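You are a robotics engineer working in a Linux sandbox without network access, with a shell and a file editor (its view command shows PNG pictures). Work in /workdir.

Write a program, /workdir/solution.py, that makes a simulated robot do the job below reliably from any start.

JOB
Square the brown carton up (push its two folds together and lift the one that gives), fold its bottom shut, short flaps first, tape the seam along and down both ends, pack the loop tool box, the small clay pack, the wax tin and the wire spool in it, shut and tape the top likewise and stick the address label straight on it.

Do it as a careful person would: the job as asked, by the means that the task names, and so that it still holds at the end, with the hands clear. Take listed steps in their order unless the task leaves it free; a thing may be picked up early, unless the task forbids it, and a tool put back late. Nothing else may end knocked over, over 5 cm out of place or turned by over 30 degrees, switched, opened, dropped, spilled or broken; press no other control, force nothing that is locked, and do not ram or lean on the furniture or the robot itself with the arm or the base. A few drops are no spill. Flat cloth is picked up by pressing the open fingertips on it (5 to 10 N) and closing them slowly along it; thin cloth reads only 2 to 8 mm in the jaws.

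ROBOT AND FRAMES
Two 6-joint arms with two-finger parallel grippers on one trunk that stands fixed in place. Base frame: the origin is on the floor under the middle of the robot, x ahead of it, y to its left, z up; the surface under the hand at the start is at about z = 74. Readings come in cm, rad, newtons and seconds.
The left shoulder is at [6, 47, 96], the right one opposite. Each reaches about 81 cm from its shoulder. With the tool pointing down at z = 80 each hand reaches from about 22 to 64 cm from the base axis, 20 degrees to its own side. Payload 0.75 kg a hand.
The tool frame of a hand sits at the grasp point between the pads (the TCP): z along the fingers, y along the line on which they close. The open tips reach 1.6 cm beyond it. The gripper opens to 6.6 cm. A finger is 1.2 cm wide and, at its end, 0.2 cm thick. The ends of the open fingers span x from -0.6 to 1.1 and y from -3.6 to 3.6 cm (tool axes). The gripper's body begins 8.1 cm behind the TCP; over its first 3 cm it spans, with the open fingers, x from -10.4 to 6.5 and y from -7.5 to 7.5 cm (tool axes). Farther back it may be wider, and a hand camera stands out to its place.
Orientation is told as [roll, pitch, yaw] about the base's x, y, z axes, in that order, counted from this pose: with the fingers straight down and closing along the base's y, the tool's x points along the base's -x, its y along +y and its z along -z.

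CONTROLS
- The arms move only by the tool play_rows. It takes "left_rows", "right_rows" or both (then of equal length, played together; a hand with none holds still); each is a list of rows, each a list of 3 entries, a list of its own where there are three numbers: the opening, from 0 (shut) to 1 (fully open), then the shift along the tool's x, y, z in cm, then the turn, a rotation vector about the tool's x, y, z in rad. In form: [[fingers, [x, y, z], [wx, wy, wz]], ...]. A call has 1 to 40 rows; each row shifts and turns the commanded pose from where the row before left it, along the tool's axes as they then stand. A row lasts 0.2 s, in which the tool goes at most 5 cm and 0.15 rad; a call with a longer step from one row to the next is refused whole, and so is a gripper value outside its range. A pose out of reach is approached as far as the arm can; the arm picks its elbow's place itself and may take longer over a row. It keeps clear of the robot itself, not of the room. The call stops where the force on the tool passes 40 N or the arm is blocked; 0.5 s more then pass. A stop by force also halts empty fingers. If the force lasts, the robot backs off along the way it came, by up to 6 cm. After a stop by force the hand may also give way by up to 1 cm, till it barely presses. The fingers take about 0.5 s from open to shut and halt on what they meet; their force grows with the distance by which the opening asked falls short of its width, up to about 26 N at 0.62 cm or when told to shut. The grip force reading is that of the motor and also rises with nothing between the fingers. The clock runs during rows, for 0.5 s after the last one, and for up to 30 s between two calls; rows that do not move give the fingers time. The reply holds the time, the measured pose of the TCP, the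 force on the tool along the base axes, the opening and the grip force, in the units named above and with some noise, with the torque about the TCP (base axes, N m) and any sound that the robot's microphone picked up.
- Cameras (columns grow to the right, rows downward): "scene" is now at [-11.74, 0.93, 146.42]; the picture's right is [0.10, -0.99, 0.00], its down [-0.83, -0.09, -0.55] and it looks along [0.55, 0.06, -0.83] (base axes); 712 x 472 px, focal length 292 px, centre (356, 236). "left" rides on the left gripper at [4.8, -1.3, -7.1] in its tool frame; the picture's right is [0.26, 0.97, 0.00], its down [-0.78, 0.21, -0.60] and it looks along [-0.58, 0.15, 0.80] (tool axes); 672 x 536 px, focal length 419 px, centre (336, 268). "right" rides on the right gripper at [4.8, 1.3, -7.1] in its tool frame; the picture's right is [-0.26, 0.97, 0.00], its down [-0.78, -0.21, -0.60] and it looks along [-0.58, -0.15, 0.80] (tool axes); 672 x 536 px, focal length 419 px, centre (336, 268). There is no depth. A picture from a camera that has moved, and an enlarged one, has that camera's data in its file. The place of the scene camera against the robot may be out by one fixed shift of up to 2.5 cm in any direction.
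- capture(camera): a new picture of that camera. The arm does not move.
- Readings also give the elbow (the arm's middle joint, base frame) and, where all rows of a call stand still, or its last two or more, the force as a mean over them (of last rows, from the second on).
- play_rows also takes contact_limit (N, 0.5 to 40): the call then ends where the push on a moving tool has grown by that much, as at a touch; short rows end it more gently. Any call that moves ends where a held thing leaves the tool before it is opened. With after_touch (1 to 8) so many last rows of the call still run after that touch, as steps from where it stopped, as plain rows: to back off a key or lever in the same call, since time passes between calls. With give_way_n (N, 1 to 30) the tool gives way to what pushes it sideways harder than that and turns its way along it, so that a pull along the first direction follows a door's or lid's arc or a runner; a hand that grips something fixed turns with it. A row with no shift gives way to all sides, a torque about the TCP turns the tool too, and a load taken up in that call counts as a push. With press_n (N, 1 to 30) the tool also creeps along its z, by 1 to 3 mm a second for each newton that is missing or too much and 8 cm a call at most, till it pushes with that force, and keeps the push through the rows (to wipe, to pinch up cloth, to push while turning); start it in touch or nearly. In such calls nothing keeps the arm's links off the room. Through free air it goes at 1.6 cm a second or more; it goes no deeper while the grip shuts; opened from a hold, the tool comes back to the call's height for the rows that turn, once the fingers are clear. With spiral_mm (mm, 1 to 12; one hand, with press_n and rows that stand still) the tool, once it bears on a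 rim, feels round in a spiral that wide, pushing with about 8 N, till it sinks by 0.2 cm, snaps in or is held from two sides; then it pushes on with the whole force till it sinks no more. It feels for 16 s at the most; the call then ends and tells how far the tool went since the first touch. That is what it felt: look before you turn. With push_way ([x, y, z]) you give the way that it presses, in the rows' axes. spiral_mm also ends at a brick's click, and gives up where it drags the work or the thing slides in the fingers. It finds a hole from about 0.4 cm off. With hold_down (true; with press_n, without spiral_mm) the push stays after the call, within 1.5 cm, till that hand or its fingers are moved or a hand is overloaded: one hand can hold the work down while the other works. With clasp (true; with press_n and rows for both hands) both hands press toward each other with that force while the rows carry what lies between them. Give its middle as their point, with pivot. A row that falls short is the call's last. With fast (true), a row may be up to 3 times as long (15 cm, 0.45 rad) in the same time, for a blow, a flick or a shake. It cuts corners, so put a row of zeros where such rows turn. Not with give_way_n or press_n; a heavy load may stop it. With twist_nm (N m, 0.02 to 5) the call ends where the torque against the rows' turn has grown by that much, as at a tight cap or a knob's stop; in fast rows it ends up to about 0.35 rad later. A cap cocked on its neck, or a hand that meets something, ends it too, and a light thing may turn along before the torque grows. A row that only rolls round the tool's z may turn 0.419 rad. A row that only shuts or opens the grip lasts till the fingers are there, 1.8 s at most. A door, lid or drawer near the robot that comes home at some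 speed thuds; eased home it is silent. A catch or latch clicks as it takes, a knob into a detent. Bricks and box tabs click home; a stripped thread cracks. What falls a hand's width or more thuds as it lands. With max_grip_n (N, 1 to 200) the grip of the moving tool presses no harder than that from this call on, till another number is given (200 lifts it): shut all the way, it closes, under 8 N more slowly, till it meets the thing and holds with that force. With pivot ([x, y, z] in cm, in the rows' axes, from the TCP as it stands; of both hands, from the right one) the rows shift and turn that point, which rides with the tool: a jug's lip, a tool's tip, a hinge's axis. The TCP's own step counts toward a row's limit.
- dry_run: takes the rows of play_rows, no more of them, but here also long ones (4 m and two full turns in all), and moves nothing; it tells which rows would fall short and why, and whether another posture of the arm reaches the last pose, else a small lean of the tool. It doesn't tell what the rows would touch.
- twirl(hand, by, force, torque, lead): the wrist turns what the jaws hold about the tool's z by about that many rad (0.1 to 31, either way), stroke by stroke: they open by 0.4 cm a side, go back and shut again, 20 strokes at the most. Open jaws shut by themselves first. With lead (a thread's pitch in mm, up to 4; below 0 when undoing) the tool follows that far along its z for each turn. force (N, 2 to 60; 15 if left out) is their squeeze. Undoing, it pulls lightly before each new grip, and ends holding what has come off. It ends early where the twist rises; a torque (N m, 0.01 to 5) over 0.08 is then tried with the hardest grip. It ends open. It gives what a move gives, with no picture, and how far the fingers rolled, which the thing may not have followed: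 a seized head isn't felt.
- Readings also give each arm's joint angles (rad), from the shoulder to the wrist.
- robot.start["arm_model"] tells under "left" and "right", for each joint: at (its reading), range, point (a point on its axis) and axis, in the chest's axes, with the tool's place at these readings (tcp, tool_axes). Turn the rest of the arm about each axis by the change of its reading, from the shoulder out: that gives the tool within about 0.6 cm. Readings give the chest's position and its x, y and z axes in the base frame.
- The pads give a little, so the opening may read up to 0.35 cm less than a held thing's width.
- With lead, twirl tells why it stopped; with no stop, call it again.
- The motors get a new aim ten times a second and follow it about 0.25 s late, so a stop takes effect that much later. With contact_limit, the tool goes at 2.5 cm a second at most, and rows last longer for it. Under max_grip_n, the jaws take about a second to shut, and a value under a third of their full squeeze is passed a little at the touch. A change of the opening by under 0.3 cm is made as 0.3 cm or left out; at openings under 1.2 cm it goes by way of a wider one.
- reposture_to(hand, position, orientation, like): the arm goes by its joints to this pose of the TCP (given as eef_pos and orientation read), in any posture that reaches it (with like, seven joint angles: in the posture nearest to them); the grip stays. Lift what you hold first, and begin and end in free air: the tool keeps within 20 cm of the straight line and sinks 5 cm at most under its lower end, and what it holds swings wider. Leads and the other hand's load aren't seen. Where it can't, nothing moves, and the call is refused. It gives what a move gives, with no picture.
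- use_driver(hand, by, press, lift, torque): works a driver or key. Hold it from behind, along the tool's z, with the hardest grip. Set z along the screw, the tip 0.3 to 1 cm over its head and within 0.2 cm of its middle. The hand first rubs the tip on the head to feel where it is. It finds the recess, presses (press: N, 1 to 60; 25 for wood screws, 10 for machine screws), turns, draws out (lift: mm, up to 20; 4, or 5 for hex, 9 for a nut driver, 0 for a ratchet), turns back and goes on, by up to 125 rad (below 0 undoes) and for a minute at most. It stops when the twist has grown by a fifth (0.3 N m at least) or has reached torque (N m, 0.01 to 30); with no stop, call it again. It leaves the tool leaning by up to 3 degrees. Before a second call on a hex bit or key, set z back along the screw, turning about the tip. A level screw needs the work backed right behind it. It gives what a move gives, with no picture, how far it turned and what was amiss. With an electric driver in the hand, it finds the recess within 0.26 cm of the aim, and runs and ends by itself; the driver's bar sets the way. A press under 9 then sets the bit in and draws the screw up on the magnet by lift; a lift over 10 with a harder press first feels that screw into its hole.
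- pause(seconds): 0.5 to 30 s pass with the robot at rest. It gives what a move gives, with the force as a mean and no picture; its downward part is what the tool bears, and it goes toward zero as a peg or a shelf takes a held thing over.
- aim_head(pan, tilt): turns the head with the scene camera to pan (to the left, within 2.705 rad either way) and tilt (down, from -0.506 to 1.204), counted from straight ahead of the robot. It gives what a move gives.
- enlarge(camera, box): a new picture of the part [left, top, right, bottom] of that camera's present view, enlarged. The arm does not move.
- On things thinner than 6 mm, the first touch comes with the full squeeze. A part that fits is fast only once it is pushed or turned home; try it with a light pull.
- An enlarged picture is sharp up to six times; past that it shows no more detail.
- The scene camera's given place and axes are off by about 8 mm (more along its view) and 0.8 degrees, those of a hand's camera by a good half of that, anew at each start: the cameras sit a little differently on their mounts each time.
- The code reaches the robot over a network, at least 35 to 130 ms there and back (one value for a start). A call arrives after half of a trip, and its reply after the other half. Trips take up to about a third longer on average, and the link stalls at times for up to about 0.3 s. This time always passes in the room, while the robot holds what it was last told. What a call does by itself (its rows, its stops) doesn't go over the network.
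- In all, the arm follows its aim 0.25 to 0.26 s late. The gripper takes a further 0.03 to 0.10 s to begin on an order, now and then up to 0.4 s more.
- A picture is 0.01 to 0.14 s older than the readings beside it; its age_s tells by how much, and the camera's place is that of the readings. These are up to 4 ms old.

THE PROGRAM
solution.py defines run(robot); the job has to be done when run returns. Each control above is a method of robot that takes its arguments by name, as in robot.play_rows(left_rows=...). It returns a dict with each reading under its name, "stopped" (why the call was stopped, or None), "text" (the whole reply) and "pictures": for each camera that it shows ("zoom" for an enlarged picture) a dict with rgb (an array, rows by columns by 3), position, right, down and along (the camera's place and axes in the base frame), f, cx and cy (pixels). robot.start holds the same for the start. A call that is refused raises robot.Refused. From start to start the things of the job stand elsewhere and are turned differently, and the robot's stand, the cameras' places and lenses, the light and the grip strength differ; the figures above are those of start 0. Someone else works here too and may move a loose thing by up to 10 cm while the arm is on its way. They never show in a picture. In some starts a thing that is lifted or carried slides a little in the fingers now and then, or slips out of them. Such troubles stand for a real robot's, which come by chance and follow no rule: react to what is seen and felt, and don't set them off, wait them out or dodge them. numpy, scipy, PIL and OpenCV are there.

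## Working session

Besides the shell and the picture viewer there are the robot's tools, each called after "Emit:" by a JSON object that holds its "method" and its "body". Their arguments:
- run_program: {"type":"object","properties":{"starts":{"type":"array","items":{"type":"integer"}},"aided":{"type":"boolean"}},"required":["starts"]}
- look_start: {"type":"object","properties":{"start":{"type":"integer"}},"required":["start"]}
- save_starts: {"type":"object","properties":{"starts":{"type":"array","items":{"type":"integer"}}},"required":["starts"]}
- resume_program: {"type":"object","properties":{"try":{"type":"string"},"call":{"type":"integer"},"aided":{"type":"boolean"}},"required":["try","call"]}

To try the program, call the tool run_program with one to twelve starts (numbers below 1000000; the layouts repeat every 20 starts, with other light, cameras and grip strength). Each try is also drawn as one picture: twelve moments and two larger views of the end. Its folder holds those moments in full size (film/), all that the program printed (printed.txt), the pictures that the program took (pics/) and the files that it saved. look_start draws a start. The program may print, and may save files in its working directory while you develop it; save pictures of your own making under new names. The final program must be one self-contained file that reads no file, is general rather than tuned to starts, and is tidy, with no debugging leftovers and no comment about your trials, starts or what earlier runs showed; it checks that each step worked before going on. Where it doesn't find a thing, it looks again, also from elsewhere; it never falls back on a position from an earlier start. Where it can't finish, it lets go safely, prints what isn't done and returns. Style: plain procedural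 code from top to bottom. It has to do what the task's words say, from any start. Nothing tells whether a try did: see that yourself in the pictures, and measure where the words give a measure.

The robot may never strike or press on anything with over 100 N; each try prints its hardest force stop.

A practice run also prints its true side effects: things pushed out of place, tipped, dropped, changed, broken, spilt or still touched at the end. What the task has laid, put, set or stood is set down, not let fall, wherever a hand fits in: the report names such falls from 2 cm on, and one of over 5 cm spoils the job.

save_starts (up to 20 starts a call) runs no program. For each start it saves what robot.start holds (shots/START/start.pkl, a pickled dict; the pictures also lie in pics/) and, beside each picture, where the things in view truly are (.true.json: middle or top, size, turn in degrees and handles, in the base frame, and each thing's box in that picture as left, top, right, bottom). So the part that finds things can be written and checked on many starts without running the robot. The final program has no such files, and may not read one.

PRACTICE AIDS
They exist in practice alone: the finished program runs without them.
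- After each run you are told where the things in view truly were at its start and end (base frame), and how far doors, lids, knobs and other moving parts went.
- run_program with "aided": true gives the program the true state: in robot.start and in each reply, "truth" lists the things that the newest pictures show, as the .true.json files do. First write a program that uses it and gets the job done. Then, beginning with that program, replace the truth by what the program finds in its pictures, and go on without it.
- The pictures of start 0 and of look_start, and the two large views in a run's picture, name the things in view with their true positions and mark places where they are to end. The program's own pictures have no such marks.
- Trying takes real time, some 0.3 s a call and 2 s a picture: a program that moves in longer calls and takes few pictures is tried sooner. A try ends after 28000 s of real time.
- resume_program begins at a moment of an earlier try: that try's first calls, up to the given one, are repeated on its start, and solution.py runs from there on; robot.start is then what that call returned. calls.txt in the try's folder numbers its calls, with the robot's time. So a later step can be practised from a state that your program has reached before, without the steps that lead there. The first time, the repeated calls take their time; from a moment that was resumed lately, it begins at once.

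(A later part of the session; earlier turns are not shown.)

```bash
cd /workdir && cat dev/motion.py && cat dev/hooks.py && cat dev/exp_twist.py && cat solution.py && cat resume.txt
```

```text
import re
from contextlib import suppress
from functools import partial
from itertools import product

import cv2
import numpy as np
from scipy.ndimage import map_coordinates
from scipy.optimize import least_squares
from scipy.spatial.transform import Rotation as Rot
from scipy.stats import theilslopes

HANDS = ('left', 'right')
TABLE = 74.0
UP = np.array([0.0, 0.0, 1.0])
DOWN = np.diag([-1.0, 1.0, -1.0])
SHOULDER = {'left': np.array([6.0, 47.0, 96.0]), 'right': np.array([6.0, -47.0, 96.0])}
PARK = {'left': np.array([25.0, 55.0, 110.0]), 'right': np.array([25.0, -55.0, 110.0])}
SIGN = {'left': -1, 'right': 1}
Q_LOW = np.array([-3.054, -1.815, 0.035, -3.054, -1.8326, -3.054])
Q_HIGH = np.array([3.054, 1.2217, 3.1067, 3.054, 2.199, 3.054])
HAND_LENGTH = 19.97
TIP = np.array([0.25, 0.0, 1.56])
STIFFNESS = np.array([140.0, 290.0, 450.0, 65.0, 180.0, 20.0])
SAG = np.radians([0.0, 0.19, 0.075, 0.55, 0.25, 0.0])
FRICTION = np.radians([0.17, 0.35, 0.25, 0.26, 0.22, 0.18])
LOAD_FRICTION = np.radians([0.0, 0.085, 0.06, 0.0, 0.0, 0.0])
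S = {}


class Mishap(Exception):
    """Something did not go as planned; the step may be tried again."""


# ---------------------------------------------------------------- geometry

def first(row):
    return row[0]


def vec(*v):
    return np.array(v, float)


def unit(v):
    return np.asarray(v, float) / np.linalg.norm(v)


def turn(v):
    return Rot.from_rotvec(np.asarray(v, float)).as_matrix()


def rotvec(R):
    return Rot.from_matrix(R).as_rotvec()


def cos_sin(degrees):
    return np.cos(np.radians(degrees)), np.sin(np.radians(degrees))


def rx(degrees):
    c, s = cos_sin(degrees)
    return np.array([[1, 0, 0], [0, c, -s], [0, s, c]])


def ry(degrees):
    c, s = cos_sin(degrees)
    return np.array([[c, 0, s], [0, 1, 0], [-s, 0, c]])


def rz(degrees):
    c, s = cos_sin(degrees)
    return np.array([[c, -s, 0], [s, c, 0], [0, 0, 1]])


def axes(z, x=None, y=None):
    """The rotation with the given z axis whose x (or y) axis is nearest to the given one."""
    z = unit(z)
    if x is None:
        x = np.cross(y, z)
    x = unit(np.asarray(x, float) - z * np.dot(x, z))
    return np.stack([x, np.cross(z, x), z], 1)


# ---------------------------------------------------------------- the arms

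def links(hand, q):
    """Joint axes, elbow, wrist and the tool's axes."""
    s, d = SIGN[hand], np.degrees(q)
    upper = rz(s * d[0]) @ ry(d[1])
    fore = upper @ ry(d[2])
    rolled = fore @ rz(s * d[3])
    R = rolled @ ry(d[4]) @ rz(s * d[5])
    elbow = SHOULDER[hand] + upper @ vec(6, 0, 30)
    hinges = np.array([s * UP, upper[:, 1], upper[:, 1], s * fore[:, 2], rolled[:, 1], s * R[:, 2]])
    return hinges, elbow, elbow + 30 * fore[:, 2], R


def fk(hand, q):
    _, _, wrist, R = links(hand, q)
    return wrist + HAND_LENGTH * R[:, 2], R


def ik(hand, p, R, flip=1):
    """Joint angles for a pose, with the wrist bent to the side given by flip."""
    s = SIGN[hand]
    w = np.asarray(p) - HAND_LENGTH * R[:, 2] - SHOULDER[hand]
    upper, kink = np.hypot(6, 30), np.arctan2(6, 30)
    c = np.clip((w @ w - upper ** 2 - 900) / (60 * upper), -1, 1)
    bend = np.arccos(c)
    q0 = np.arctan2(w[1], w[0])
    q1 = np.arctan2(np.hypot(w[0], w[1]), w[2]) - np.arctan2(30 * np.sin(bend), upper + 30 * c) - kink
    M = (rz(np.degrees(q0)) @ ry(np.degrees(q1 + bend + kink))).T @ R
    return vec(s * q0, q1, bend + kink, s * np.arctan2(flip * M[1, 2], flip * M[0, 2]),
               flip * np.arccos(np.clip(M[2, 2], -1, 1)), s * np.arctan2(flip * M[2, 1], -flip * M[2, 0]))


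def slack(q):
    """How far a posture is from the joints' ends, the stretched arm and the straight wrist."""
    return min((q - Q_LOW).min(), (Q_HIGH - q).min(), q[2] - 0.45, abs(q[4]) - 0.15, 2.0 - q[4])


def ease(hand, path, flip=1):
    """The least slack along a path; below zero also where the wrist would have to spin round."""
    q = np.array([ik(hand, *point[:2], flip) for point in path])
    return min(min(slack(a) for a in q), 1 - np.abs(np.diff(q, axis=0)).max(initial=0))


def leverage(hand, q, point):
    """Rows: the torque in N m at each joint for 1 N at the point."""
    hinges, elbow, wrist, _ = links(hand, q)
    roots = np.array([SHOULDER[hand], SHOULDER[hand], elbow, elbow, wrist, wrist])
    return np.cross(hinges, point - roots) / 100


def weight(hand, q):
    """The torque of the arm's own weight at each joint."""
    _, elbow, wrist, R = links(hand, q)
    parts = ((2, 7.8, 0.35 * SHOULDER[hand] + 0.65 * elbow), (3, 2.9, 0.6 * elbow + 0.4 * wrist),
             (4, 3.9, 0.2 * elbow + 0.8 * wrist), (6, 7.8, wrist + R @ vec(-1, 0, 9)))
    return -sum(load * leverage(hand, q, centre)[:, 2] * (np.arange(6) < last) for last, load, centre in parts)


def note(reply):
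    S['read'].update({key: value for key, value in reply.items() if key != 'pictures'})
    return reply


def read_pose(hand):
    r = S['read']
    return np.array(r[hand + '_eef_pos']), Rot.from_euler('xyz', r[hand + '_orientation']).as_matrix() @ DOWN


def read_joints(hand):
    return np.delete(S['read'][hand + '_joint angles'], 2)


def joints(hand):
    return read_joints(hand) + S[hand]['offset']


def pose(hand):
    return fk(hand, joints(hand))


def tip(hand):
    p, R = pose(hand)
    return p + R @ TIP


def width(hand):
    return S['read'][hand + '_width']


def begin(robot):
    S.clear()
    S.update(read={}, heard=[], things={}, stance='lying')
    note(robot.start)
    for hand in HANDS:
        S[hand] = dict(offset=np.zeros(6), mount=np.zeros(6), grip=1.0)
        hold(hand, None)
        anchor(robot, hand)
        rest(hand)


def hold(hand, name, least=0):
    """Notes what a hand holds, and the width under which it has been lost."""
    S[hand].update(holds=name, least=least, load=None, contact=TIP)


def rest(hand):
    """Takes the place where the arm stands for its aim."""
    arm = S[hand]
    arm.update(aim=pose(hand), q=joints(hand), way=np.zeros(6), trim=np.zeros(6), push=np.zeros(3), strain=np.zeros(6),
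               goal=(*arm['sent'], arm['grip']))


def command(hand, q):
    """The pose to ask for so that the soft, rubbing joints come to rest at q, bearing their load and pushing as wanted."""
    arm = S[hand]
    p, R = fk(hand, q)
    strain = leverage(hand, q, p + R @ arm['contact']) @ arm['push'] / STIFFNESS
    if arm['load'] is not None:
        strain += arm['load'][0] * leverage(hand, q, p + R @ arm['load'][1])[:, 2] / STIFFNESS
    arm.update(way=np.clip(arm['way'] + (q - arm['q'] + strain - arm['strain']) / 0.004, -1, 1), q=q, strain=strain)
    torque = weight(hand, q)
    lead = arm['way'] * (FRICTION + LOAD_FRICTION * np.abs(torque)) - SAG * torque + strain + arm['trim']
    return fk(hand, q - arm['offset'] + lead)


def rebend(robot, hand, p, R, flip):
    """Goes to a pose high in free air, with the wrist bent to the given side."""
    arm, q = S[hand], ik(hand, p, R, flip) - S[hand]['offset']
    arm['sent'] = fk(hand, q)
    note(robot.reposture_to(hand=hand, position=arm['sent'][0].tolist(), like=np.insert(q, 2, 0).tolist(),
                            orientation=Rot.from_matrix(arm['sent'][1] @ DOWN.T).as_euler('xyz').tolist()))
    rest(hand)


def swing(robot, hand, p, R):
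    """Goes to a pose by the joints, through free air, never below the straight line."""
    arm = S[hand]
    start, goal = arm['q'], ik(hand, p, R, np.sign(arm['q'][4]))
    low, path = arm['aim'][0][2], []
    for t in np.linspace(0, 1, 2 + int(np.abs((goal - start) * vec(2, 2, 1.5, 1, 1, 1)).max() / 0.12))[1:]:
        place, facing = fk(hand, start + (goal - start) * t)
        place[2] = max(place[2], low + (p[2] - low) * t)
        path.append((place, facing))
    arm['trim'] = np.zeros(6)
    play(robot, {hand: path})


def park(robot, *hands):
    for hand in hands:
        if S[hand]['q'][4] < 0:
            rebend(robot, hand, PARK[hand], DOWN, 1)
        swing(robot, hand, PARK[hand], DOWN)


def line(a, b, step=2.0, angle=0.1, count=None):
    w = rotvec(a[1].T @ b[1])
    if count is None:
        count = int(max(1, np.ceil(np.linalg.norm(b[0] - a[0]) / step), np.ceil(np.linalg.norm(w) / angle)))
    return [(a[0] + (b[0] - a[0]) * t, a[1] @ turn(w * t)) for t in np.arange(1, count + 1) / count]


def play(robot, paths, **options):
    """Leads the hands along lists of poses, in step with each other; a pose may carry an opening and a push."""
    hands, goals = tuple(paths) if options else HANDS, []
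    for k in range(max(len(path) for path in paths.values())):
        for hand, path in paths.items():
            arm, point = S[hand], path[min(k, len(path) - 1)]
            arm.update(zip(('aim', 'grip', 'push'), (point[:2], *point[2:])))
            arm['goal'] = (*command(hand, ik(hand, *arm['aim'], np.sign(arm['q'][4]))), float(np.clip(arm['grip'], 0, 1)))
        goals.append({hand: S[hand]['goal'] for hand in hands})
    while goals:
        goals = goals[send(robot, goals, **options):]
        for hand in HANDS:
            if width(hand) < S[hand]['least']:
                lost = S[hand]['holds']
                hold(hand, None)
                raise Mishap(f'the {lost} is not in the {hand} hand')


def send(robot, goals, **options):
    """Plays as many goals as fit into one call and tells how many were reached."""
    trail, reached = {hand: [S[hand]['sent']] for hand in goals[0]}, []
    for k, goal in enumerate(goals):
        pieces = max(len(line(trail[hand][-1], goal[hand], 4.8, 0.145)) for hand in trail)
        reached += [k] * (pieces - 1) + [k + 1]
        for hand in trail:
            trail[hand] += [(p, R, goal[hand][2]) for p, R in line(trail[hand][-1], goal[hand], count=pieces)]
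    rows = {hand + '_rows': [[b[2], (a[1].T @ (b[0] - a[0])).tolist(), rotvec(a[1].T @ b[1]).tolist()]
                             for a, b in zip(poses, poses[1:41])] for hand, poses in trail.items()}
    reply = note(robot.play_rows(**rows, **options))
    why, last = reply['stopped'], min(40, len(reached))
    S['heard'] += re.findall(r'\w+', ' '.join(re.findall(r'heard:(.*)', reply['text'])))
    for hand in trail:
        S[hand]['sent'] = read_pose(hand) if why else trail[hand][last][:2]
    if why:
        row = re.search(r'row (\d+)', why)
        if not (row and 'left the tool' in why):
            raise Mishap(why)
        return min(reached[min(int(row[1]), last) - 1], len(goals) - 1)
    for hand in re.findall(r'(left|right) hand out of reach', reply['text']):
        anchor(robot, hand)
        if hand in trail and np.linalg.norm(S[hand]['sent'][0] - trail[hand][last][0]) > 3.5:
            raise Mishap(f'a pose is out of reach of the {hand} hand')
    return reached[last - 1]


def anchor(robot, hand):
    """Makes the commanded pose known again by sending the arm to where it stands."""
    r, S[hand]['sent'] = S['read'], read_pose(hand)
    try:
        note(robot.reposture_to(hand=hand, position=list(r[hand + '_eef_pos']), orientation=list(r[hand + '_orientation']),
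                                like=list(r[hand + '_joint angles'])))
    except robot.Refused:
        pass


def move(robot, hand, p, R=None, step=2.0):
    play(robot, {hand: line(S[hand]['aim'], (p, S[hand]['aim'][1] if R is None else R), step)})


def shift(robot, hand, d, step=2.0):
    move(robot, hand, S[hand]['aim'][0] + d, step=step)


def grip(robot, hand, opening, rows=2, **options):
    S[hand]['grip'] = opening
    play(robot, {hand: [S[hand]['aim']] * rows}, **options)


def press(robot, hand, push, rows=6):
    """Changes the force with which a hand pushes where it stands."""
    arm = S[hand]
    play(robot, {hand: [(*arm['aim'], arm['grip'], f) for f in np.linspace(arm['push'], push, rows + 1)[1:]]})


def settle(robot, *hands, within=0.15, times=3):
    """Trims the commands till the hands stand at their aims."""
    for _ in range(times):
        off = [h for h in hands if within < np.linalg.norm(pose(h)[0] - S[h]['aim'][0]) < 4]
        if not off:
            break
        for hand in off:
            arm = S[hand]
            error = arm['q'] - joints(hand)
            worth = np.abs(error) > 0.0015
            arm['way'] = np.where(worth, np.sign(error), arm['way'])
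            arm['trim'] = arm['trim'] + error * worth
        play(robot, {hand: [S[hand]['aim']] * 2 for hand in off})
from dbg import *
import vision,job,front,back
from back import *
N={'loop tool box':'loop tool box','clay pack':'small clay pack','wire spool':'wire spool','wax tin':'wax tin','label':'address label','gun':'red tape gun'}
RB=[None]
def save(shot,tag,draw=lambda im:0):
    name=f'{RB[0].n:04d}_{tag}'.replace(' ','')
    keep({k:v for k,v in shot.items() if k!='colours'},name); im=shot['rgb'][:,:,::-1].copy(); draw(im)
    os.makedirs('o',exist_ok=True); cv2.imwrite(f'o/{name}.jpg',im)
def DEBUG(robot,tag,*a,**k):
    robot=RB[0]; n=f'[{robot.n}]'
    if tag=='item':
        name,q,shot,*more=a; base=name.replace(' there',''); t=S['things'].get('handle' if base=='gun' else base); tr=T.get(N[base])
        log(n,name,f'{q:.2f}',*[f'{x:.2f}' for x in more],t and vec(*t[:3]).round(1),tr and t and ('err',(vec(*t[:2])-tr['centre'][:2]).round(1),round((t[2]-tr['yaw']+45)%90-45)))
        if 'tool' in shot or q<.6: save(shot,name,lambda im:t and cv2.polylines(im,[cv2.convexHull(project(shot,solid(t,7.5*(base=='label'))).astype(np.int32))],True,(255,255,0)))
    elif tag=='carton':
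        s,e,b,shot=a; d={''.join(w[0] for w in m[13:].replace(' flap','').split()):round(t['now']) for m,t in T.items() if 'now' in t and 'carton' in m}
        log(n,'carton',s.round(1),f'{e:.2f} {b:.2f}',' '.join(f'{k}{v}' for k,v in d.items() if k[1]!='w' or k=='lw'))
        save(shot,'carton',lambda im:[cv2.circle(im,(int(u),int(v)),1,(255,255,0),-1) for u,v in carton_edges(shot,carton_panels(s,S.get('stance','lying')))[0]])
    elif tag in('grasp','goal','note'): log(n,tag,*[np.round(x,1) if not isinstance(x,str) else x for x in a])
    elif tag=='packed': save(a[1],'packed'); log('packed',a[0],round(a[2],3),{n:round(covered(a[1],np.float32(colours(a[1])[v[3]]>.5),[solid((*S['carton'][:3],14,19,0,4),4)])[1],3) for n,v in PACKING.items()},T.get(N[a[0]],{}).get('centre'))
    elif tag=='picture': save(a[0],'pic')
    elif tag=='label': save(a[0],'lab'); tr=T.get('address label'); k=T.get('brown carton'); log(n,'label true',tr and (tr['centre'],tr['yaw']),k and k['yaw'])
    elif tag=='film': save(close_up(robot,a[0],16),'film'); tr=T.get('address label'); log(n,'film',tr and (tr['centre'],tr['yaw']))
    elif tag=='mishap':
        log(n,'MISHAP',a[0]); st(n+' at',*HANDS); log('where',' < '.join(f'{f.name}:{f.lineno}' for f in traceback.extract_tb(a[0].__traceback__)[:0:-1] if f.name not in('play','send','move','shift','g')))
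        if 'overview' in S: save(close_up(robot,vec(40,0,TABLE+8),34),'mishap')
    elif tag=='tape':
        r=roller_place(box_at(S['carton']),0); r=roller_place(box_at(S['carton']),pried()*(-1 if r[0]>15 and r[2]<0 else 1))
        log(n,'tape',a[0] if isinstance(a[0],str) else a[0][:3].round(1),'r',r.round(1),'F',force('right').round(0),'L',force('left').round(0),'w',width('right'),'q',joints('right').round(1),S['read']['right_grasp_force'])
        if S.get('film'):
            c,u,w=box_at(S['carton']); save(take(robot,'right'),'g'); save(close_up(robot,c+r[0]*u-11*u+4*UP,16),'t'); g=T.get('red tape gun'); k=T.get('brown carton inside')
            if g and k: log('   true gun',(np.array([u,w,UP])@(vec(*g['centre'])-c)+vec(11.35,0,0)).round(1),g['yaw'],'carton',(np.array([u,w,UP])@(vec(*k['top'])-c)).round(1),k['yaw'],'roll',(np.array([u,w,UP])@(pose('right')[0]+pose('right')[1]@SLANT.T@ROLL-c)+vec(11.35,0,0)).round(1),'handle',g.get('handles') and (np.array([u,w,UP])@(vec(*g['handles'][0])-c)+vec(11.35,0,0)).round(1),'tilt',g.get('tilt'),'tcp',(np.array([u,w,UP])@(pose('right')[0]-c)+vec(11.35,0,0)).round(1))
    elif tag=='gunpic': S.get('film') and save(take(robot,'right'),'g')
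    elif tag=='width': log('width',width(a[0])) if abs(width(a[0])-.3)>.12 else 0
    elif k.get('quiet'): pass
    else: st(f'{n} {tag}',*a) if a else None
vision.DEBUG=job.DEBUG=front.DEBUG=back.DEBUG=DEBUG
def drive(robot,steps=None,until=99,count=99,**more):
    steps=steps or STEPS; first_step=0
    if robot.start.get('time_s',1)!=0:
        cks=[(int(k),pickle.load(open(f'/workdir/runs/{src}/ck_{k}.pkl','rb'))) for src,k,*_ in map(str.split,open('/workdir/resume.txt').read().strip().split('\n'))]
        k,(n,state,t,tt)=min(cks,key=lambda c:abs(c[1][1]['read']['time_s']-robot.start['time_s'])); first_step=k+1
        robot=Counter(robot,n); S.clear(); S.update(state,heard=[]); T.update(t); TT.update(tt)
    else:
        robot=Counter(robot); begin(robot); T.update({t['name']:t for t in robot.start.get('truth',[])}); TT.update(T)
        S['variant']=int(robot.start['left_eef_pos'][0]*100)%2
    RB[0]=robot; S.update(more); until=min(until,first_step+count-1)
    try:
        for k,step in list(enumerate(steps))[first_step:until+1]:
            S['step']=k; ok=persist(robot,*step)
            pickle.dump((robot.n,S,T,TT),open(f'ck_{k}.pkl','wb')); pickle.dump(REC,open('rec.pkl','wb'))
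            log('==','done' if ok else 'FAILED',k,step[0],'tries',S['attempt']+1,'call',robot.n,'t',S['read']['time_s'],*(('gun',TT['red tape gun']['centre'][:2],TT['red tape gun']['yaw']) if k in(1,7,16) and 'red tape gun' in TT else ()))
            if not ok: print('FAILED',step[0]); break
    except Exception:
        log(traceback.format_exc()); print('EXC',traceback.format_exc()[-300:])
from hooks import *
import hooks
def truth(robot,tag,hand=True):
    robot=hooks.RB[0]; box=c,u,w=box_at(S['carton']); close_up(robot,c+roller_place(box,0)[0]*u-11*u+4*UP,16); g=T.get('red tape gun')
    end='bottom' if S['stance']=='on flaps' else 'top'; k=sum(vec(*TT[f'brown carton {x} {end} flap']['centre']) for x in('front','back'))/2
    sl=handle_in_hand(take(robot,'right')) if hand else (0,vec(0))
    M=np.array([u,w,UP]); a=M@(vec(*g['centre'])-k); h=M@(vec(*g['handles'][0])-k)
    log(tag,'heard',''.join(x[0] for x in S['heard']) or '-','w',width('right'),*(('slant',round(sl[0],1),sl[1].round(1)) if hand else ()),'tilt',g['tilt'],'roller w',round(a[1]+(a[1]-h[1])*1.5,1),'F',force('right').round(0)); ok='rip' in S['heard']; S['heard'].clear(); return ok
def sweep(robot):
    hold_seam(robot, bring_to_station(robot, NEAR, FAR))
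    S['carton'][NEAR:] = 90
    box = check_carton(robot)
    take_gun(robot)
    move(robot, 'right', *roller_pose(box, -3, 5, -10)[:2]); move(robot, 'right', *roller_pose(box, 1.5, 3, 7)[:2]); sense_gun(robot)
    S.update(drift=np.zeros(3), handle=width('right')); slant=S['slant']; x=1.5
    for name,values in (('aside',np.arange(-2.4,0,.3)),('aside',np.arange(2.4,0,-.3)),('tilt',np.arange(-12,0,2)),('tilt',np.arange(12,0,-2))):
        for v in values:
            S['drift'][1]=v*(name=='aside'); c,u,w=box
            def P(along,h,f):
                p,R,o,F=roller_pose(box,along,h,7,0,f); at_=c+(along-SEAM/2)*u+h*UP; Q=turn(np.radians(v*(name=='tilt'))*u)
                return at_+Q@(p-at_)+S['drift'][1]*w,Q@R,o,F
            play(robot,{'right':[P(*k) for k in through([(x,2.6,0),(x,2.6,0),(x,2.6,0),(x,1.2,8),(x+2,1.2,8)])]})
            ok=truth(robot,f'{name} {v:.1f}',False)
            play(robot,{'right':[P(*k) for k in through([(x+2,1.2,8),(x+2,2.6,0)])]})
            if ok: x+=2.2; break
    lift_gun(robot, box)
    lift_left_hand(robot, box[2])
    park(robot, 'left')
    return_gun(robot)
    return is_taped(robot)
def exp(robot,rights=(-3,0,3,6,9,12,16),lefts=(-3,0,3,6,9,12,16,20,25)):
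    hold_seam(robot, bring_to_station(robot, NEAR, FAR))
    S['carton'][NEAR:] = 90
    box = check_carton(robot)
    take_gun(robot)
    move(robot, 'right', *roller_pose(box, -3.2, -5.5, -32)[:2]); sense_gun(robot)
    move(robot, 'right', *roller_pose(box, -3.2, -5.5, -32)[:2])
    settle(robot, 'right')
    S.update(drift=np.zeros(3), handle=width('right'))
    S['right']['trim'] = np.zeros(6)
    steer(robot, box, [(-3.2, -5.5, -32), (-2.25, -4.5, -32), (-1.55, -4.5, -32)])
    S['drift'][0] = 0
    truth(robot,'before')
    for twist in rights:
        keys = [(-1.55, -4.5, -32, 0, 0, 0), (-1.25, -4.4, -32, 6, 0, 0.8 * twist), (-1.25, -2.1, -32, 6, 0, twist),(-1.25, 0, -32, 6, 0, twist), (-1.25, 4.2, -32, 3, 0, twist)]
        roll_on(robot, box, [keys[0],keys[1],(-1.25,-5.3,-32,6,0,twist),(-1.25,-3.6,-32,6,0,twist)], 4); truth(robot,f'right deep {twist}',False)
        roll_on(robot, box, [(-1.25,-3.6,-32,6,0,twist),keys[2],(-1.25,-0.8,-32,6,0,twist)], 4); ok=truth(robot,f'right {twist}',False)
        if ok: break
        roll_on(robot, box, [(-1.25,-0.8,-32,6,0,twist),(-2.2,-1.5,-32,0,0,0),keys[0]], 4)
    roll_on(robot, box, [(-1.25,-0.8,-32,6,0,twist)]+keys[3:], 4); truth(robot,'up',False)
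    S['drift'][2] = 0
    roll_on(robot, box, [keys[-1], (0, 4.2, -32, 0, 0, pried() / 2), (2.5, 4.2, -12, 0, 0, 0), (2.5, 4.2, 7, 0, 0, 0)])
    sense_gun(robot)
    roll_on(robot, box, [(2.5, 4.2, 7, 0, 0, pried())]*2,3); truth(robot,'over')
    roll_on(robot, box, [(2.5, 4.2, 7, 0, 0, pried()), (2.5, 1.25, 7, 0, 13, pried())]); truth(robot,'down')
    roll(robot, box, 2.5, 9); truth(robot,'9')
    log('height',roller_place(box, pried())[2]); box[0][2] += np.clip(roller_place(box, pried())[2] - 1.2, -1, 1)
    lift_left_hand(robot, 5 * box[1])
    hold_far_flap(robot, box)
    roll(robot, box, 9, SEAM - 0.5); truth(robot,'22')
    wall, lean, S['drift'][0] = SEAM + 1.25, 55, 0
    roll_on(robot, box, [(SEAM - 0.5, 1.25, 7, 0, 13), (SEAM + 0.3, 2, 18, 0, 0)]); sense_gun(robot)
    roll_on(robot, box, [(SEAM + 0.3, 2, 18, 0, 0), (SEAM + 1.5, 1.6, 36, 0, 0)])
    steer(robot, box, [(SEAM + 1.5, 1.6, 36), (wall + 0.9, 0.3, 47), (wall + 0.7, -1.5, lean - 2), (wall + 0.5, -2, lean)])
    press(robot, 'left', -HOLD * UP, 3); truth(robot,'beside')
    for twist in lefts:
        keys = [(wall + 0.5, -2, lean, 0, 0, 0), (wall, -2.3, lean, -5, 0, -0.8 * twist), (wall, -3.6, lean, -5, 0, -twist), (wall, -5.2, lean, -5, 0, -twist)]
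        roll_on(robot, box, keys[:2]+[(wall, -1.2, lean, -5, 0, -twist),(wall, -3, lean, -5, 0, -twist)]); ok=truth(robot,f'left {twist}',False)
        roll_on(robot, box, [(wall, -3, lean, -5, 0, -twist),keys[-1]],8); truth(robot,f'left deep {twist}',False)
        if ok: break
        roll_on(robot, box, [keys[-1], (wall + 0.7, -4.6, lean, 0, 0, 0), keys[0]], 6)
    roll_on(robot, box, [keys[-1], (wall + 0.1, -5.2, lean - 6, -3, 0, -0.7 * twist), (wall + 0.3, -5.2, 32, -2, 0, -8)], 8); truth(robot,'cut')
    lift_gun(robot, box)
    lift_left_hand(robot, box[2])
    park(robot, 'left')
    return_gun(robot)
    return is_taped(robot)
import sys; sys.path.insert(0,'/workdir/dev')
from exp_twist import *
def run(robot): drive(robot,[('exp',exp,1)]*20,count=1)
113_start33 6
113_start38 6
113_start39 15
113_start37 15
```

```bash
cd /workdir && cat dev/front.py
```

```text
from job import *


# ---------------------------------------------------------------- surveying the table

def look_for_item(robot, name):
    last = [(*S['things'][name][:2], 13)] if name in S['things'] else []
    look_for(robot, name, lambda shot, *where: find_item(shot, name, *where), last + [(43, 21, 23), (42, 45, 22), (42, -20, 22)])


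def look_for_label(robot):
    last = [(*S['things']['label'][:2], 12)] if 'label' in S['things'] else []
    look_for(robot, 'label', find_label, last + [(53, 16, 14), (48, 20, 24)])


def note_flat(place):
    S['flat'], S['things']['carton'] = place, (*place, LENGTH + WIDTH, WALL + 2 * FLAP, 0, 1.2)


def get_bearings(robot):
    note_flat(calibrate(robot))
    S['overview'] = take(robot, 'scene')
    S['edge'] = table_edge(S['overview'])
    S['station'] = vec(np.clip(S['edge'] + 6.5, 33.5, 37), -10.4, 13.5)
    return True


def survey(robot):
    look_for_gun(robot)
    look_for_label(robot)
    shot = close_up(robot, vec(45, 25, TABLE), 29)
    find_tub(shot, (46, 45), 14)
    for name in ITEMS:
        if not find_item(shot, name, (43, 21), 23):
            look_for_item(robot, name)
    plan_room()
    return True


# ---------------------------------------------------------------- picking the items
# The style of a grasp is the tool's lean along the item, its tilt across it and how far from the middle it grips.

USUAL = (16, 0, 0)


def in_hand(place, lean, tilt, slide):
    """The tool's pose on an item that lies at a place."""
    R = rz(place[2]) @ rx(tilt) @ leaning(vec(1, 0, 0), lean, vec(1, 0, 0))
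    return at(placed(vec(slide - lean / 50, 0, 0.9 + abs(tilt) / 30), place), R)


def item_place(name):
    return vec(*S['things'][name][:3])


def item_opening(name, play=2.2):
    return min(1, (ITEMS[name][0][1] + play) / 6.6)


def over_item(p, R):
    """The pose from which the hand's camera sees the item that the given pose would grip."""
    return p + 11.5 * UP + 6 * unit(R[:, 0] * vec(1, 1, 0)), R


def grasp_merit(name, place, style):
    """Above zero where the left hand can reach an item at a place and fits in there."""
    p, R = in_hand(place, *style)
    reach = ease('left', [(p, R), (p + 9 * UP, R), over_item(p, R)])
    if reach < 0:
        return reach - 5
    points = hull(p, R, item_opening(name))
    room = min(clearance(points, others(name)), points[:len(BODY_POINTS), 2].min() - TABLE)
    return min(room, 12 * reach, 1.8) + 0.1 * reach


def best_grasp(name, place, styles):
    """The merit, the place with the yaw that the hand takes, and the style of the best grasp."""
    turned = [place + vec(0, 0, angle) for angle in range(0, 360, 20 if ITEMS[name][0][2] else 180)]
    choices = [(grasp_merit(name, place, style), place, style) for place in turned for style in styles]
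    return max(choices, key=lambda choice: choice[0] - np.abs(np.subtract(choice[2], USUAL)) @ vec(0.004, 0.025, 0.06))


def all_styles(name):
    spare = (ITEMS[name][0][0] - ITEMS[name][0][1]) / 2.1
    return [(lean, tilt, slide) for lean in (-25, -12, 0, 16, 30, 42, 52) for tilt in (-14, 0, 14)
            for slide in {-spare, -spare / 2, 0, spare / 2, spare}]


def sight_item(robot, name, styles):
    """Brings the left hand over an item, following it if it has been moved; gives its place and the style of the grasp."""
    for _ in range(4):
        merit, known, style = best_grasp(name, item_place(name), styles)
        DEBUG(robot, 'grasp', name, known, merit, style)
        if merit < 0:
            break
        p, R = over_item(*in_hand(known, *style))
        S['left']['grip'] = item_opening(name)
        swing(robot, 'left', p + 7 * UP, R)
        move(robot, 'left', p)
        if not find_item(take(robot, 'left'), name, known, 12):
            look_for_item(robot, name)
        elif np.linalg.norm((item_place(name) - known)[:2]) < 1.5:
            place = item_place(name)
            place[2] = known[2] + (0 if ITEMS[name][0][2] else (place[2] - known[2] + 90) % 180 - 90)
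            return place, style
    raise Mishap(f'the {name} lies where it cannot be gripped')


def pick(robot, name, styles):
    place, style = S['grasp'] = sight_item(robot, name, styles)
    p, R = in_hand(place, *style)
    move(robot, 'left', p + 10 * UP, R)
    move(robot, 'left', p + 4.5 * UP)
    settle(robot, 'left')
    shot = take(robot, 'left')
    there = covered(shot, item_colour(shot, name), [solid(S['things'][name], ITEMS[name][2])])[1]
    DEBUG(robot, 'item', name + ' there', there, shot)
    if there < 0.05:
        raise Mishap(f'the {name} has been moved')
    move(robot, 'left', p, step=0.7)
    settle(robot, 'left', within=0.25, times=1)
    hold('left', name, 2)
    grip(robot, 'left', 0, 7, max_grip_n=12)
    DEBUG(None, 'width', 'left')
    if width('left') > ITEMS[name][0][1] + 0.7:
        hold('left', None)
        raise Mishap(f'the {name} is not held squarely')
    shift(robot, 'left', 5 * UP, step=1)


def release(robot, name):
    hold('left', None)
    grip(robot, 'left', item_opening(name, 1.3), 4, max_grip_n=200)


def set_down(robot, name, place, style, lift):
    """Carries the held item to a place, at least so high, and lets it go there."""
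    p, R = in_hand(place, *style)
    shift(robot, 'left', max(0, p[2] + lift - S['left']['aim'][0][2]) * UP)
    swing(robot, 'left', p + lift * UP, R)
    move(robot, 'left', p + 1.5 * UP)
    settle(robot, 'left')
    move(robot, 'left', p - 0.15 * UP, step=0.4)
    S['things'][name] = (*place, *ITEMS[name][0])
    release(robot, name)
    shift(robot, 'left', 18 * UP)


# ---------------------------------------------------------------- making room

def packing_station():
    return S['station'] + vec(0, 3, -6.5)


def packing_merit(name, place):
    """The merit of the usual grasp when the carton stands ready to be packed."""
    present, S['things']['carton'] = S['things']['carton'], (*packing_station(), 23, 23, 0, 17.5)
    merit = best_grasp(name, place, [USUAL])[0]
    S['things']['carton'] = present
    return merit


def out_of_the_way(thing):
    """How far a thing keeps from the room that the work on the carton needs."""
    return np.maximum(beside(S['room'], thing), S['room'][:, 2] - TABLE - thing[6]).min()


def free_place(name, start, style):
    """A place near by, out of the way of the work, where a held item can be set down and taken again."""
    size, choices = ITEMS[name][0], []
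    footprint = solid((0, 0, 0, *size)) - TABLE * UP if size[2] else lattice(*np.outer((*size[:2], 0), (-0.5, 0.5)), spacing=1.5)
    tub = S['things'].get('tub', (46, 37))
    for place in lattice((S['edge'] + 4, 58), (12, tub[1] + 2), (0, 0), spacing=2):
        for place in place + np.outer(range(0, 180, 180 if size[2] else 20), UP):
            points = placed(footprint, place)
            room = min(clearance(points, others(name)), points[:, 0].min() - S['edge'] + 1, out_of_the_way((*place, *size)) + 0.8)
            if room > 1.8 and (place[0] < tub[0] or place[1] < tub[1] - 9):
                choices.append((min(room, 4) - 0.04 * np.linalg.norm((place - start)[:2]), place))
    for _, place in sorted(choices, key=first, reverse=True):
        merit, place, _ = best_grasp(name, place, [style])
        if min(merit, packing_merit(name, place)) > 0.9:
            return place
    return start


def shift_item(robot, name):
    pick(robot, name, all_styles(name))
    start, style = S['grasp']
    goal = free_place(name, start, style)
    DEBUG(robot, 'goal', name, goal)
    room = min(clearance(np.vstack([solid((*place, *ITEMS[name][0])), hull(*in_hand(place, *style), 1)]) + 5 * UP, others(name))
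               for place in np.linspace(start, goal, 12))
    set_down(robot, name, goal, style, 5 if room > 0.8 else 13)


def make_room(robot):
    """Sets aside an item that is in the way, or that the hand could not take later; done when there is none."""
    park(robot, *HANDS)
    shot = close_up(robot, vec(45, 28, TABLE), 32)
    for name in ITEMS:
        if not find_item(shot, name, item_place(name), 12):
            look_for_item(robot, name)
    misplaced = [name for name in ITEMS if out_of_the_way(S['things'][name]) < 0.5 or packing_merit(name, item_place(name)) < 0.4]
    if misplaced:
        shift_item(robot, max(misplaced, key=lambda name: best_grasp(name, item_place(name), all_styles(name))[0]))
    return not misplaced


# ---------------------------------------------------------------- squaring the carton

def at_left_fold(flat, gap, height, lean, push=0):
    e = rz(flat[2])[:, 0]
    return *at(placed(vec(-18.5 - gap, 0, height), flat), leaning(-e, lean, e)), 0.75, push * e


def at_right_fold(flat, angle, gap, below, push=0):
    e, (c, s) = rz(flat[2])[:, 0], cos_sin(angle)
    return *at(placed(vec(4.1 + 15 * c + gap, 0, 15 * s - below), flat), leaning(e, 4, e)), 0.75, -push * e


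def squaring_room(flat):
    """Points that the carton and the hands come to as it is squared."""
    sheet = lattice((-18.7, 18.7), (-12.6, 12.6), (0, 0))
    wall = lattice((0, 10.6), (-12.6, 12.6), (0, 0)) @ [(-1, 0, 0.95), (0, 1, 0), UP] - vec(18.7, 0, 0)
    hands = [at_left_fold(flat, 1.3, 0, 20), at_left_fold(flat, 0.5, 0.2, 38), at_right_fold(flat, 0, 1.3, 0)]
    return np.vstack([placed(np.vstack([sheet, wall]), flat)] + [hull(*pose[:3]) for pose in hands])


def plan_room():
    """Chooses where the flat carton is to be squared, as far from the items as the gun and the feeder allow."""
    def merit(flat):
        room = clearance(squaring_room(flat), others('carton', *ITEMS))
        return 3 * min(room, 2) - 0.25 * abs(flat[1] + 18) - 0.4 * (flat[0] - near) - 0.1 * abs(flat[2] + 82)

    near = max(37.5, S['edge'] + 9)
    S['goal'] = max(lattice((near, near + 4), (-23, -9), (-20, -14), spacing=1) * vec(1, 1, 5), key=merit)
    sheet = lattice((-18.7, 18.7), (-12.6, 12.6), (0, 0))
    S['room'] = np.vstack([squaring_room(S['goal']), placed(lattice((-11, 11), (-14, 19), (0, 0)), S['station'])]
                          + [placed(sheet, place) for place in np.linspace(S['flat'], S['goal'], 5)[1:]])
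    DEBUG(None, 'goal', 'flat', S['flat'], S['goal'], merit(S['goal']))


def slide_flat(robot):
    """Drags the flat carton to its goal under the right hand's fingertips; it turns only while it slides."""
    def pressing(place, height, push):
        return *at(placed(vec(1, 0, height), place), rz(place[2] + 90) @ DOWN), 1, -push * UP

    for attempt in range(6):
        park(robot, *HANDS)
        note_flat(find_flat(robot, S['flat']))
        DEBUG(robot, 'goal', 'flat is', S['flat'])
        flat, goal = S['flat'], S['goal']
        if (np.abs(flat - goal) < vec(1, 1, 4) * (1 + attempt // 3)).all():
            return
        approach(robot, 'right', *pressing(flat, 3, 0)[:3], 12 * UP)
        play(robot, {'right': [pressing(flat, *key) for key in through([(3, 0), (0.9, 0), (0.9, 12)])]})
        strokes = 1 + int(abs(goal[2] - flat[2]) / 20)
        play(robot, {'right': [pressing(flat + (goal - flat) * t - vec(3, 0, 0) * np.sin(np.pi * strokes * t) ** 2, 0.9, 12)
                               for t in np.linspace(0, 1, 10 + 10 * strokes)]})
        DEBUG(robot, 'dragged', 'right', quiet=True)
        play(robot, {'right': [pressing(goal, *key) for key in through([(0.9, 12), (0.9, 0), (12, 0)])]})
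    raise Mishap('the flat carton could not be brought to a free place')


def push_open(robot, start, squeeze):
    """Pushes the folds together and lifts the right one, from an angle till the walls are past upright."""
    def both(keys, count):
        keys = through(keys, count)
        play(robot, {'left': [at_left_fold(flat, gap + (lean - 20) / 45, height + (lean - 20) / 70, lean, push)
                              for _, gap, _, height, lean, push in keys],
                     'right': [at_right_fold(flat, angle, gap, below, push) for angle, gap, below, _, _, push in keys]})

    flat, angle = S['flat'], max(35, start + 15)
    approach(robot, 'left', *at_left_fold(flat, 1.4, 1.2, 20)[:3], 13 * UP)
    approach(robot, 'right', *at_right_fold(flat, start, 1.4, -1.2)[:3], 13 * UP)
    squeezed, lifted = (start + 2, 0, 0.6, -0.05, 20, squeeze), (angle, 0, 0.6, -0.05, 20, 10)
    both([(start, 1.4, -1.2, 1.2, 20, 0), (start, 1.4, 0.2, -0.05, 20, 0), (start, 0, 0.2, -0.05, 20, 0), squeezed], 5)
    DEBUG(robot, 'squeezed', *HANDS, quiet=True)
    both([squeezed, (start + 10, *squeezed[1:]), lifted], 8)
    DEBUG(robot, 'lifted', *HANDS, quiet=True)
    span = np.linalg.norm(at_right_fold(flat, angle, 0, 0.6)[0] - at_left_fold(flat, 0, 0, 4)[0])
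    if np.linalg.norm(tip('right') - tip('left')) > span + 1.2:
        both([lifted, (start, 0, 0.2, -0.05, 20, 8), (start, 1.5, 0, 0, 20, 0), (start, 1.5, -14, 14, 20, 0)], 6)
        raise Mishap('the fold has not given')
    both([lifted, (angle + 20, 0, 1.3, -0.05, 38, 5), (angle + 40, 0, 1.5, -0.05, 38, 3), (100, 0, 1.5, -0.05, 38, 3)], 8)
    DEBUG(robot, 'upright', *HANDS, quiet=True)


def overbend(robot):
    """With the right fingers on the upper right fold, leans the walls far over to the left and eases them back."""
    e = rz(S['flat'][2])[:, 0]
    R = leaning(-e, 22, e)

    def on_fold(angle, gap, below):
        c, s = cos_sin(angle)
        return placed(vec(3.5 + 15 * c + gap, 0, 15 * s + 0.6 - below), S['flat']) - R @ vec(-0.4, 0, 0.3), R, 0.75, np.zeros(3)

    play(robot, {'right': line(S['right']['aim'], on_fold(103, 0, 1)[:2], 0.5, 0.06)})
    S['left']['push'] = np.zeros(3)
    shift(robot, 'left', 7 * UP - 5 * e)
    shift(robot, 'left', 14 * UP - 8 * e)
    play(robot, {'right': [on_fold(*key) for key in through([(103, 0, 1), (135, 0, 0.6), (130, 0.3, 0), (100, 0.3, 0), (68, 0.3, 0)], 7)]})
    shift(robot, 'right', 3 * e + 12 * UP)


def work_creases(robot, start):
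    """With the upper right fold between the open jaws, leans the walls over as far as they go, so that they come to rest square."""
    e, n = rz(S['flat'][2])[:, :2].T

    def astride(angle, beside, below):
        lean, gap = np.interp(angle, [100, 144], [36, 15]), 3.5
        (c, s), (_, top), (_, side) = cos_sin(angle), cos_sin(angle + lean), cos_sin(lean)
        point = vec(3.7 + 15 * c + beside, 0, 15 * s + 0.45 - below) - gap / 2 / s * vec(top + side * c, 0, side * s)
        return at(placed(point, S['flat']), leaning(e, lean, -n), gap / 6.6)

    approach(robot, 'right', *astride(start, 1.5, -1.2), 6 * UP)
    keys = [(start, 1.5, -1.2), (start + 5, 0, -0.7), (100, 0, -0.6), (120, 0, 0), (144, 0, 0.1)]
    play(robot, {'right': [astride(*key) for key in through(keys, 8)]})
    DEBUG(robot, 'pressed', 'right')
    note(robot.pause(seconds=3))
    play(robot, {'right': [astride(*key) for key in through([keys[-1], (120, 0, -0.2), (90, 0.5, -0.7), (90, 3, -7)], 7)]})


def wall_angle(robot):
    """Looks at the lying carton; gives the angle to which its walls have risen."""
    def offset(skew):
        return 7.5 + HALF_WIDTH * cos_sin(skew)[1]

    park(robot, *HANDS)
    shot = close_up(robot, vec(*S['flat'][:2], TABLE + 6), 27)
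    guesses = [vec(*beyond(S['flat'], -offset(skew)) + vec(0, 0, 90), skew, 0, 0, 0, 0) for skew in (-80, -55, -15)]
    S['carton'], edges, brown = max((fit_carton(shot, guess, 'lying', range(4)) for guess in guesses), key=lambda fit: fit[1] + fit[2])
    DEBUG(robot, 'carton', S['carton'], edges, brown, shot)
    note_flat(beyond(S['carton'][:3] - vec(0, 0, 90), offset(S['carton'][SKEW])))
    return 90 + S['carton'][SKEW]


def square_up(robot):
    """Opens the carton, or goes on bending its creases; done when it rests square."""
    angle = wall_angle(robot) if S['attempt'] else 0
    if angle < 10:
        slide_flat(robot)
        push_open(robot, 0, (20, 24, 17, 27)[S['attempt'] % 4])
        overbend(robot)
    elif angle < 55:
        push_open(robot, angle, 5)
        overbend(robot)
    elif angle < 83:
        work_creases(robot, angle)
    return angle >= 83


def stand_up(robot):
    """Takes the lying carton by its upper near flap and stands it on its other end."""
    if S['attempt']:
        find_stance(robot, ('lying', 4, 0), ('on flaps', 3, 0))
    if S['stance'] == 'on flaps':
        return True
    look_at_carton(robot)
    e, n = rz(S['carton'][YAW] - 90)[:, :2].T
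    hinge = carton_panels(S['carton'], 'lying')[3, 0] - WALL / 2 * n
    lean = turn(-np.radians(15) * e)
    start, R = hinge - 5.6 * lean @ n + 1.5 * e, lean @ axes(rz(10) @ n, x=e)
    place = S['station'] + vec(3, -2.5, 1.5)
    goal, yaw = placed(vec(7.5, -1.5, 25), place), place[YAW] - S['carton'][YAW]
    approach(robot, 'right', start - 7 * R[:, 2] - 1.6 * UP, R, 0.9, 9.6 * UP)
    move(robot, 'right', start, step=1)
    settle(robot, 'right')
    pinch_flap(robot, 'right')
    play(robot, {'right': [(start + (goal - start) * t + 9 * np.sin(np.pi * t ** 0.7) * UP, rz(yaw * t) @ turn(-np.radians(75) * t * e) @ R)
                           for t in np.linspace(0, 1, 25)[1:]]})
    shift(robot, 'right', -2.2 * UP, step=0.5)
    let_go(robot, 'right')
    S['stance'], S['carton'] = 'on flaps', vec(*place, -5, 0, 0, 0, 0)
    look_at_carton(robot, NEAR, FAR)
    return True
```

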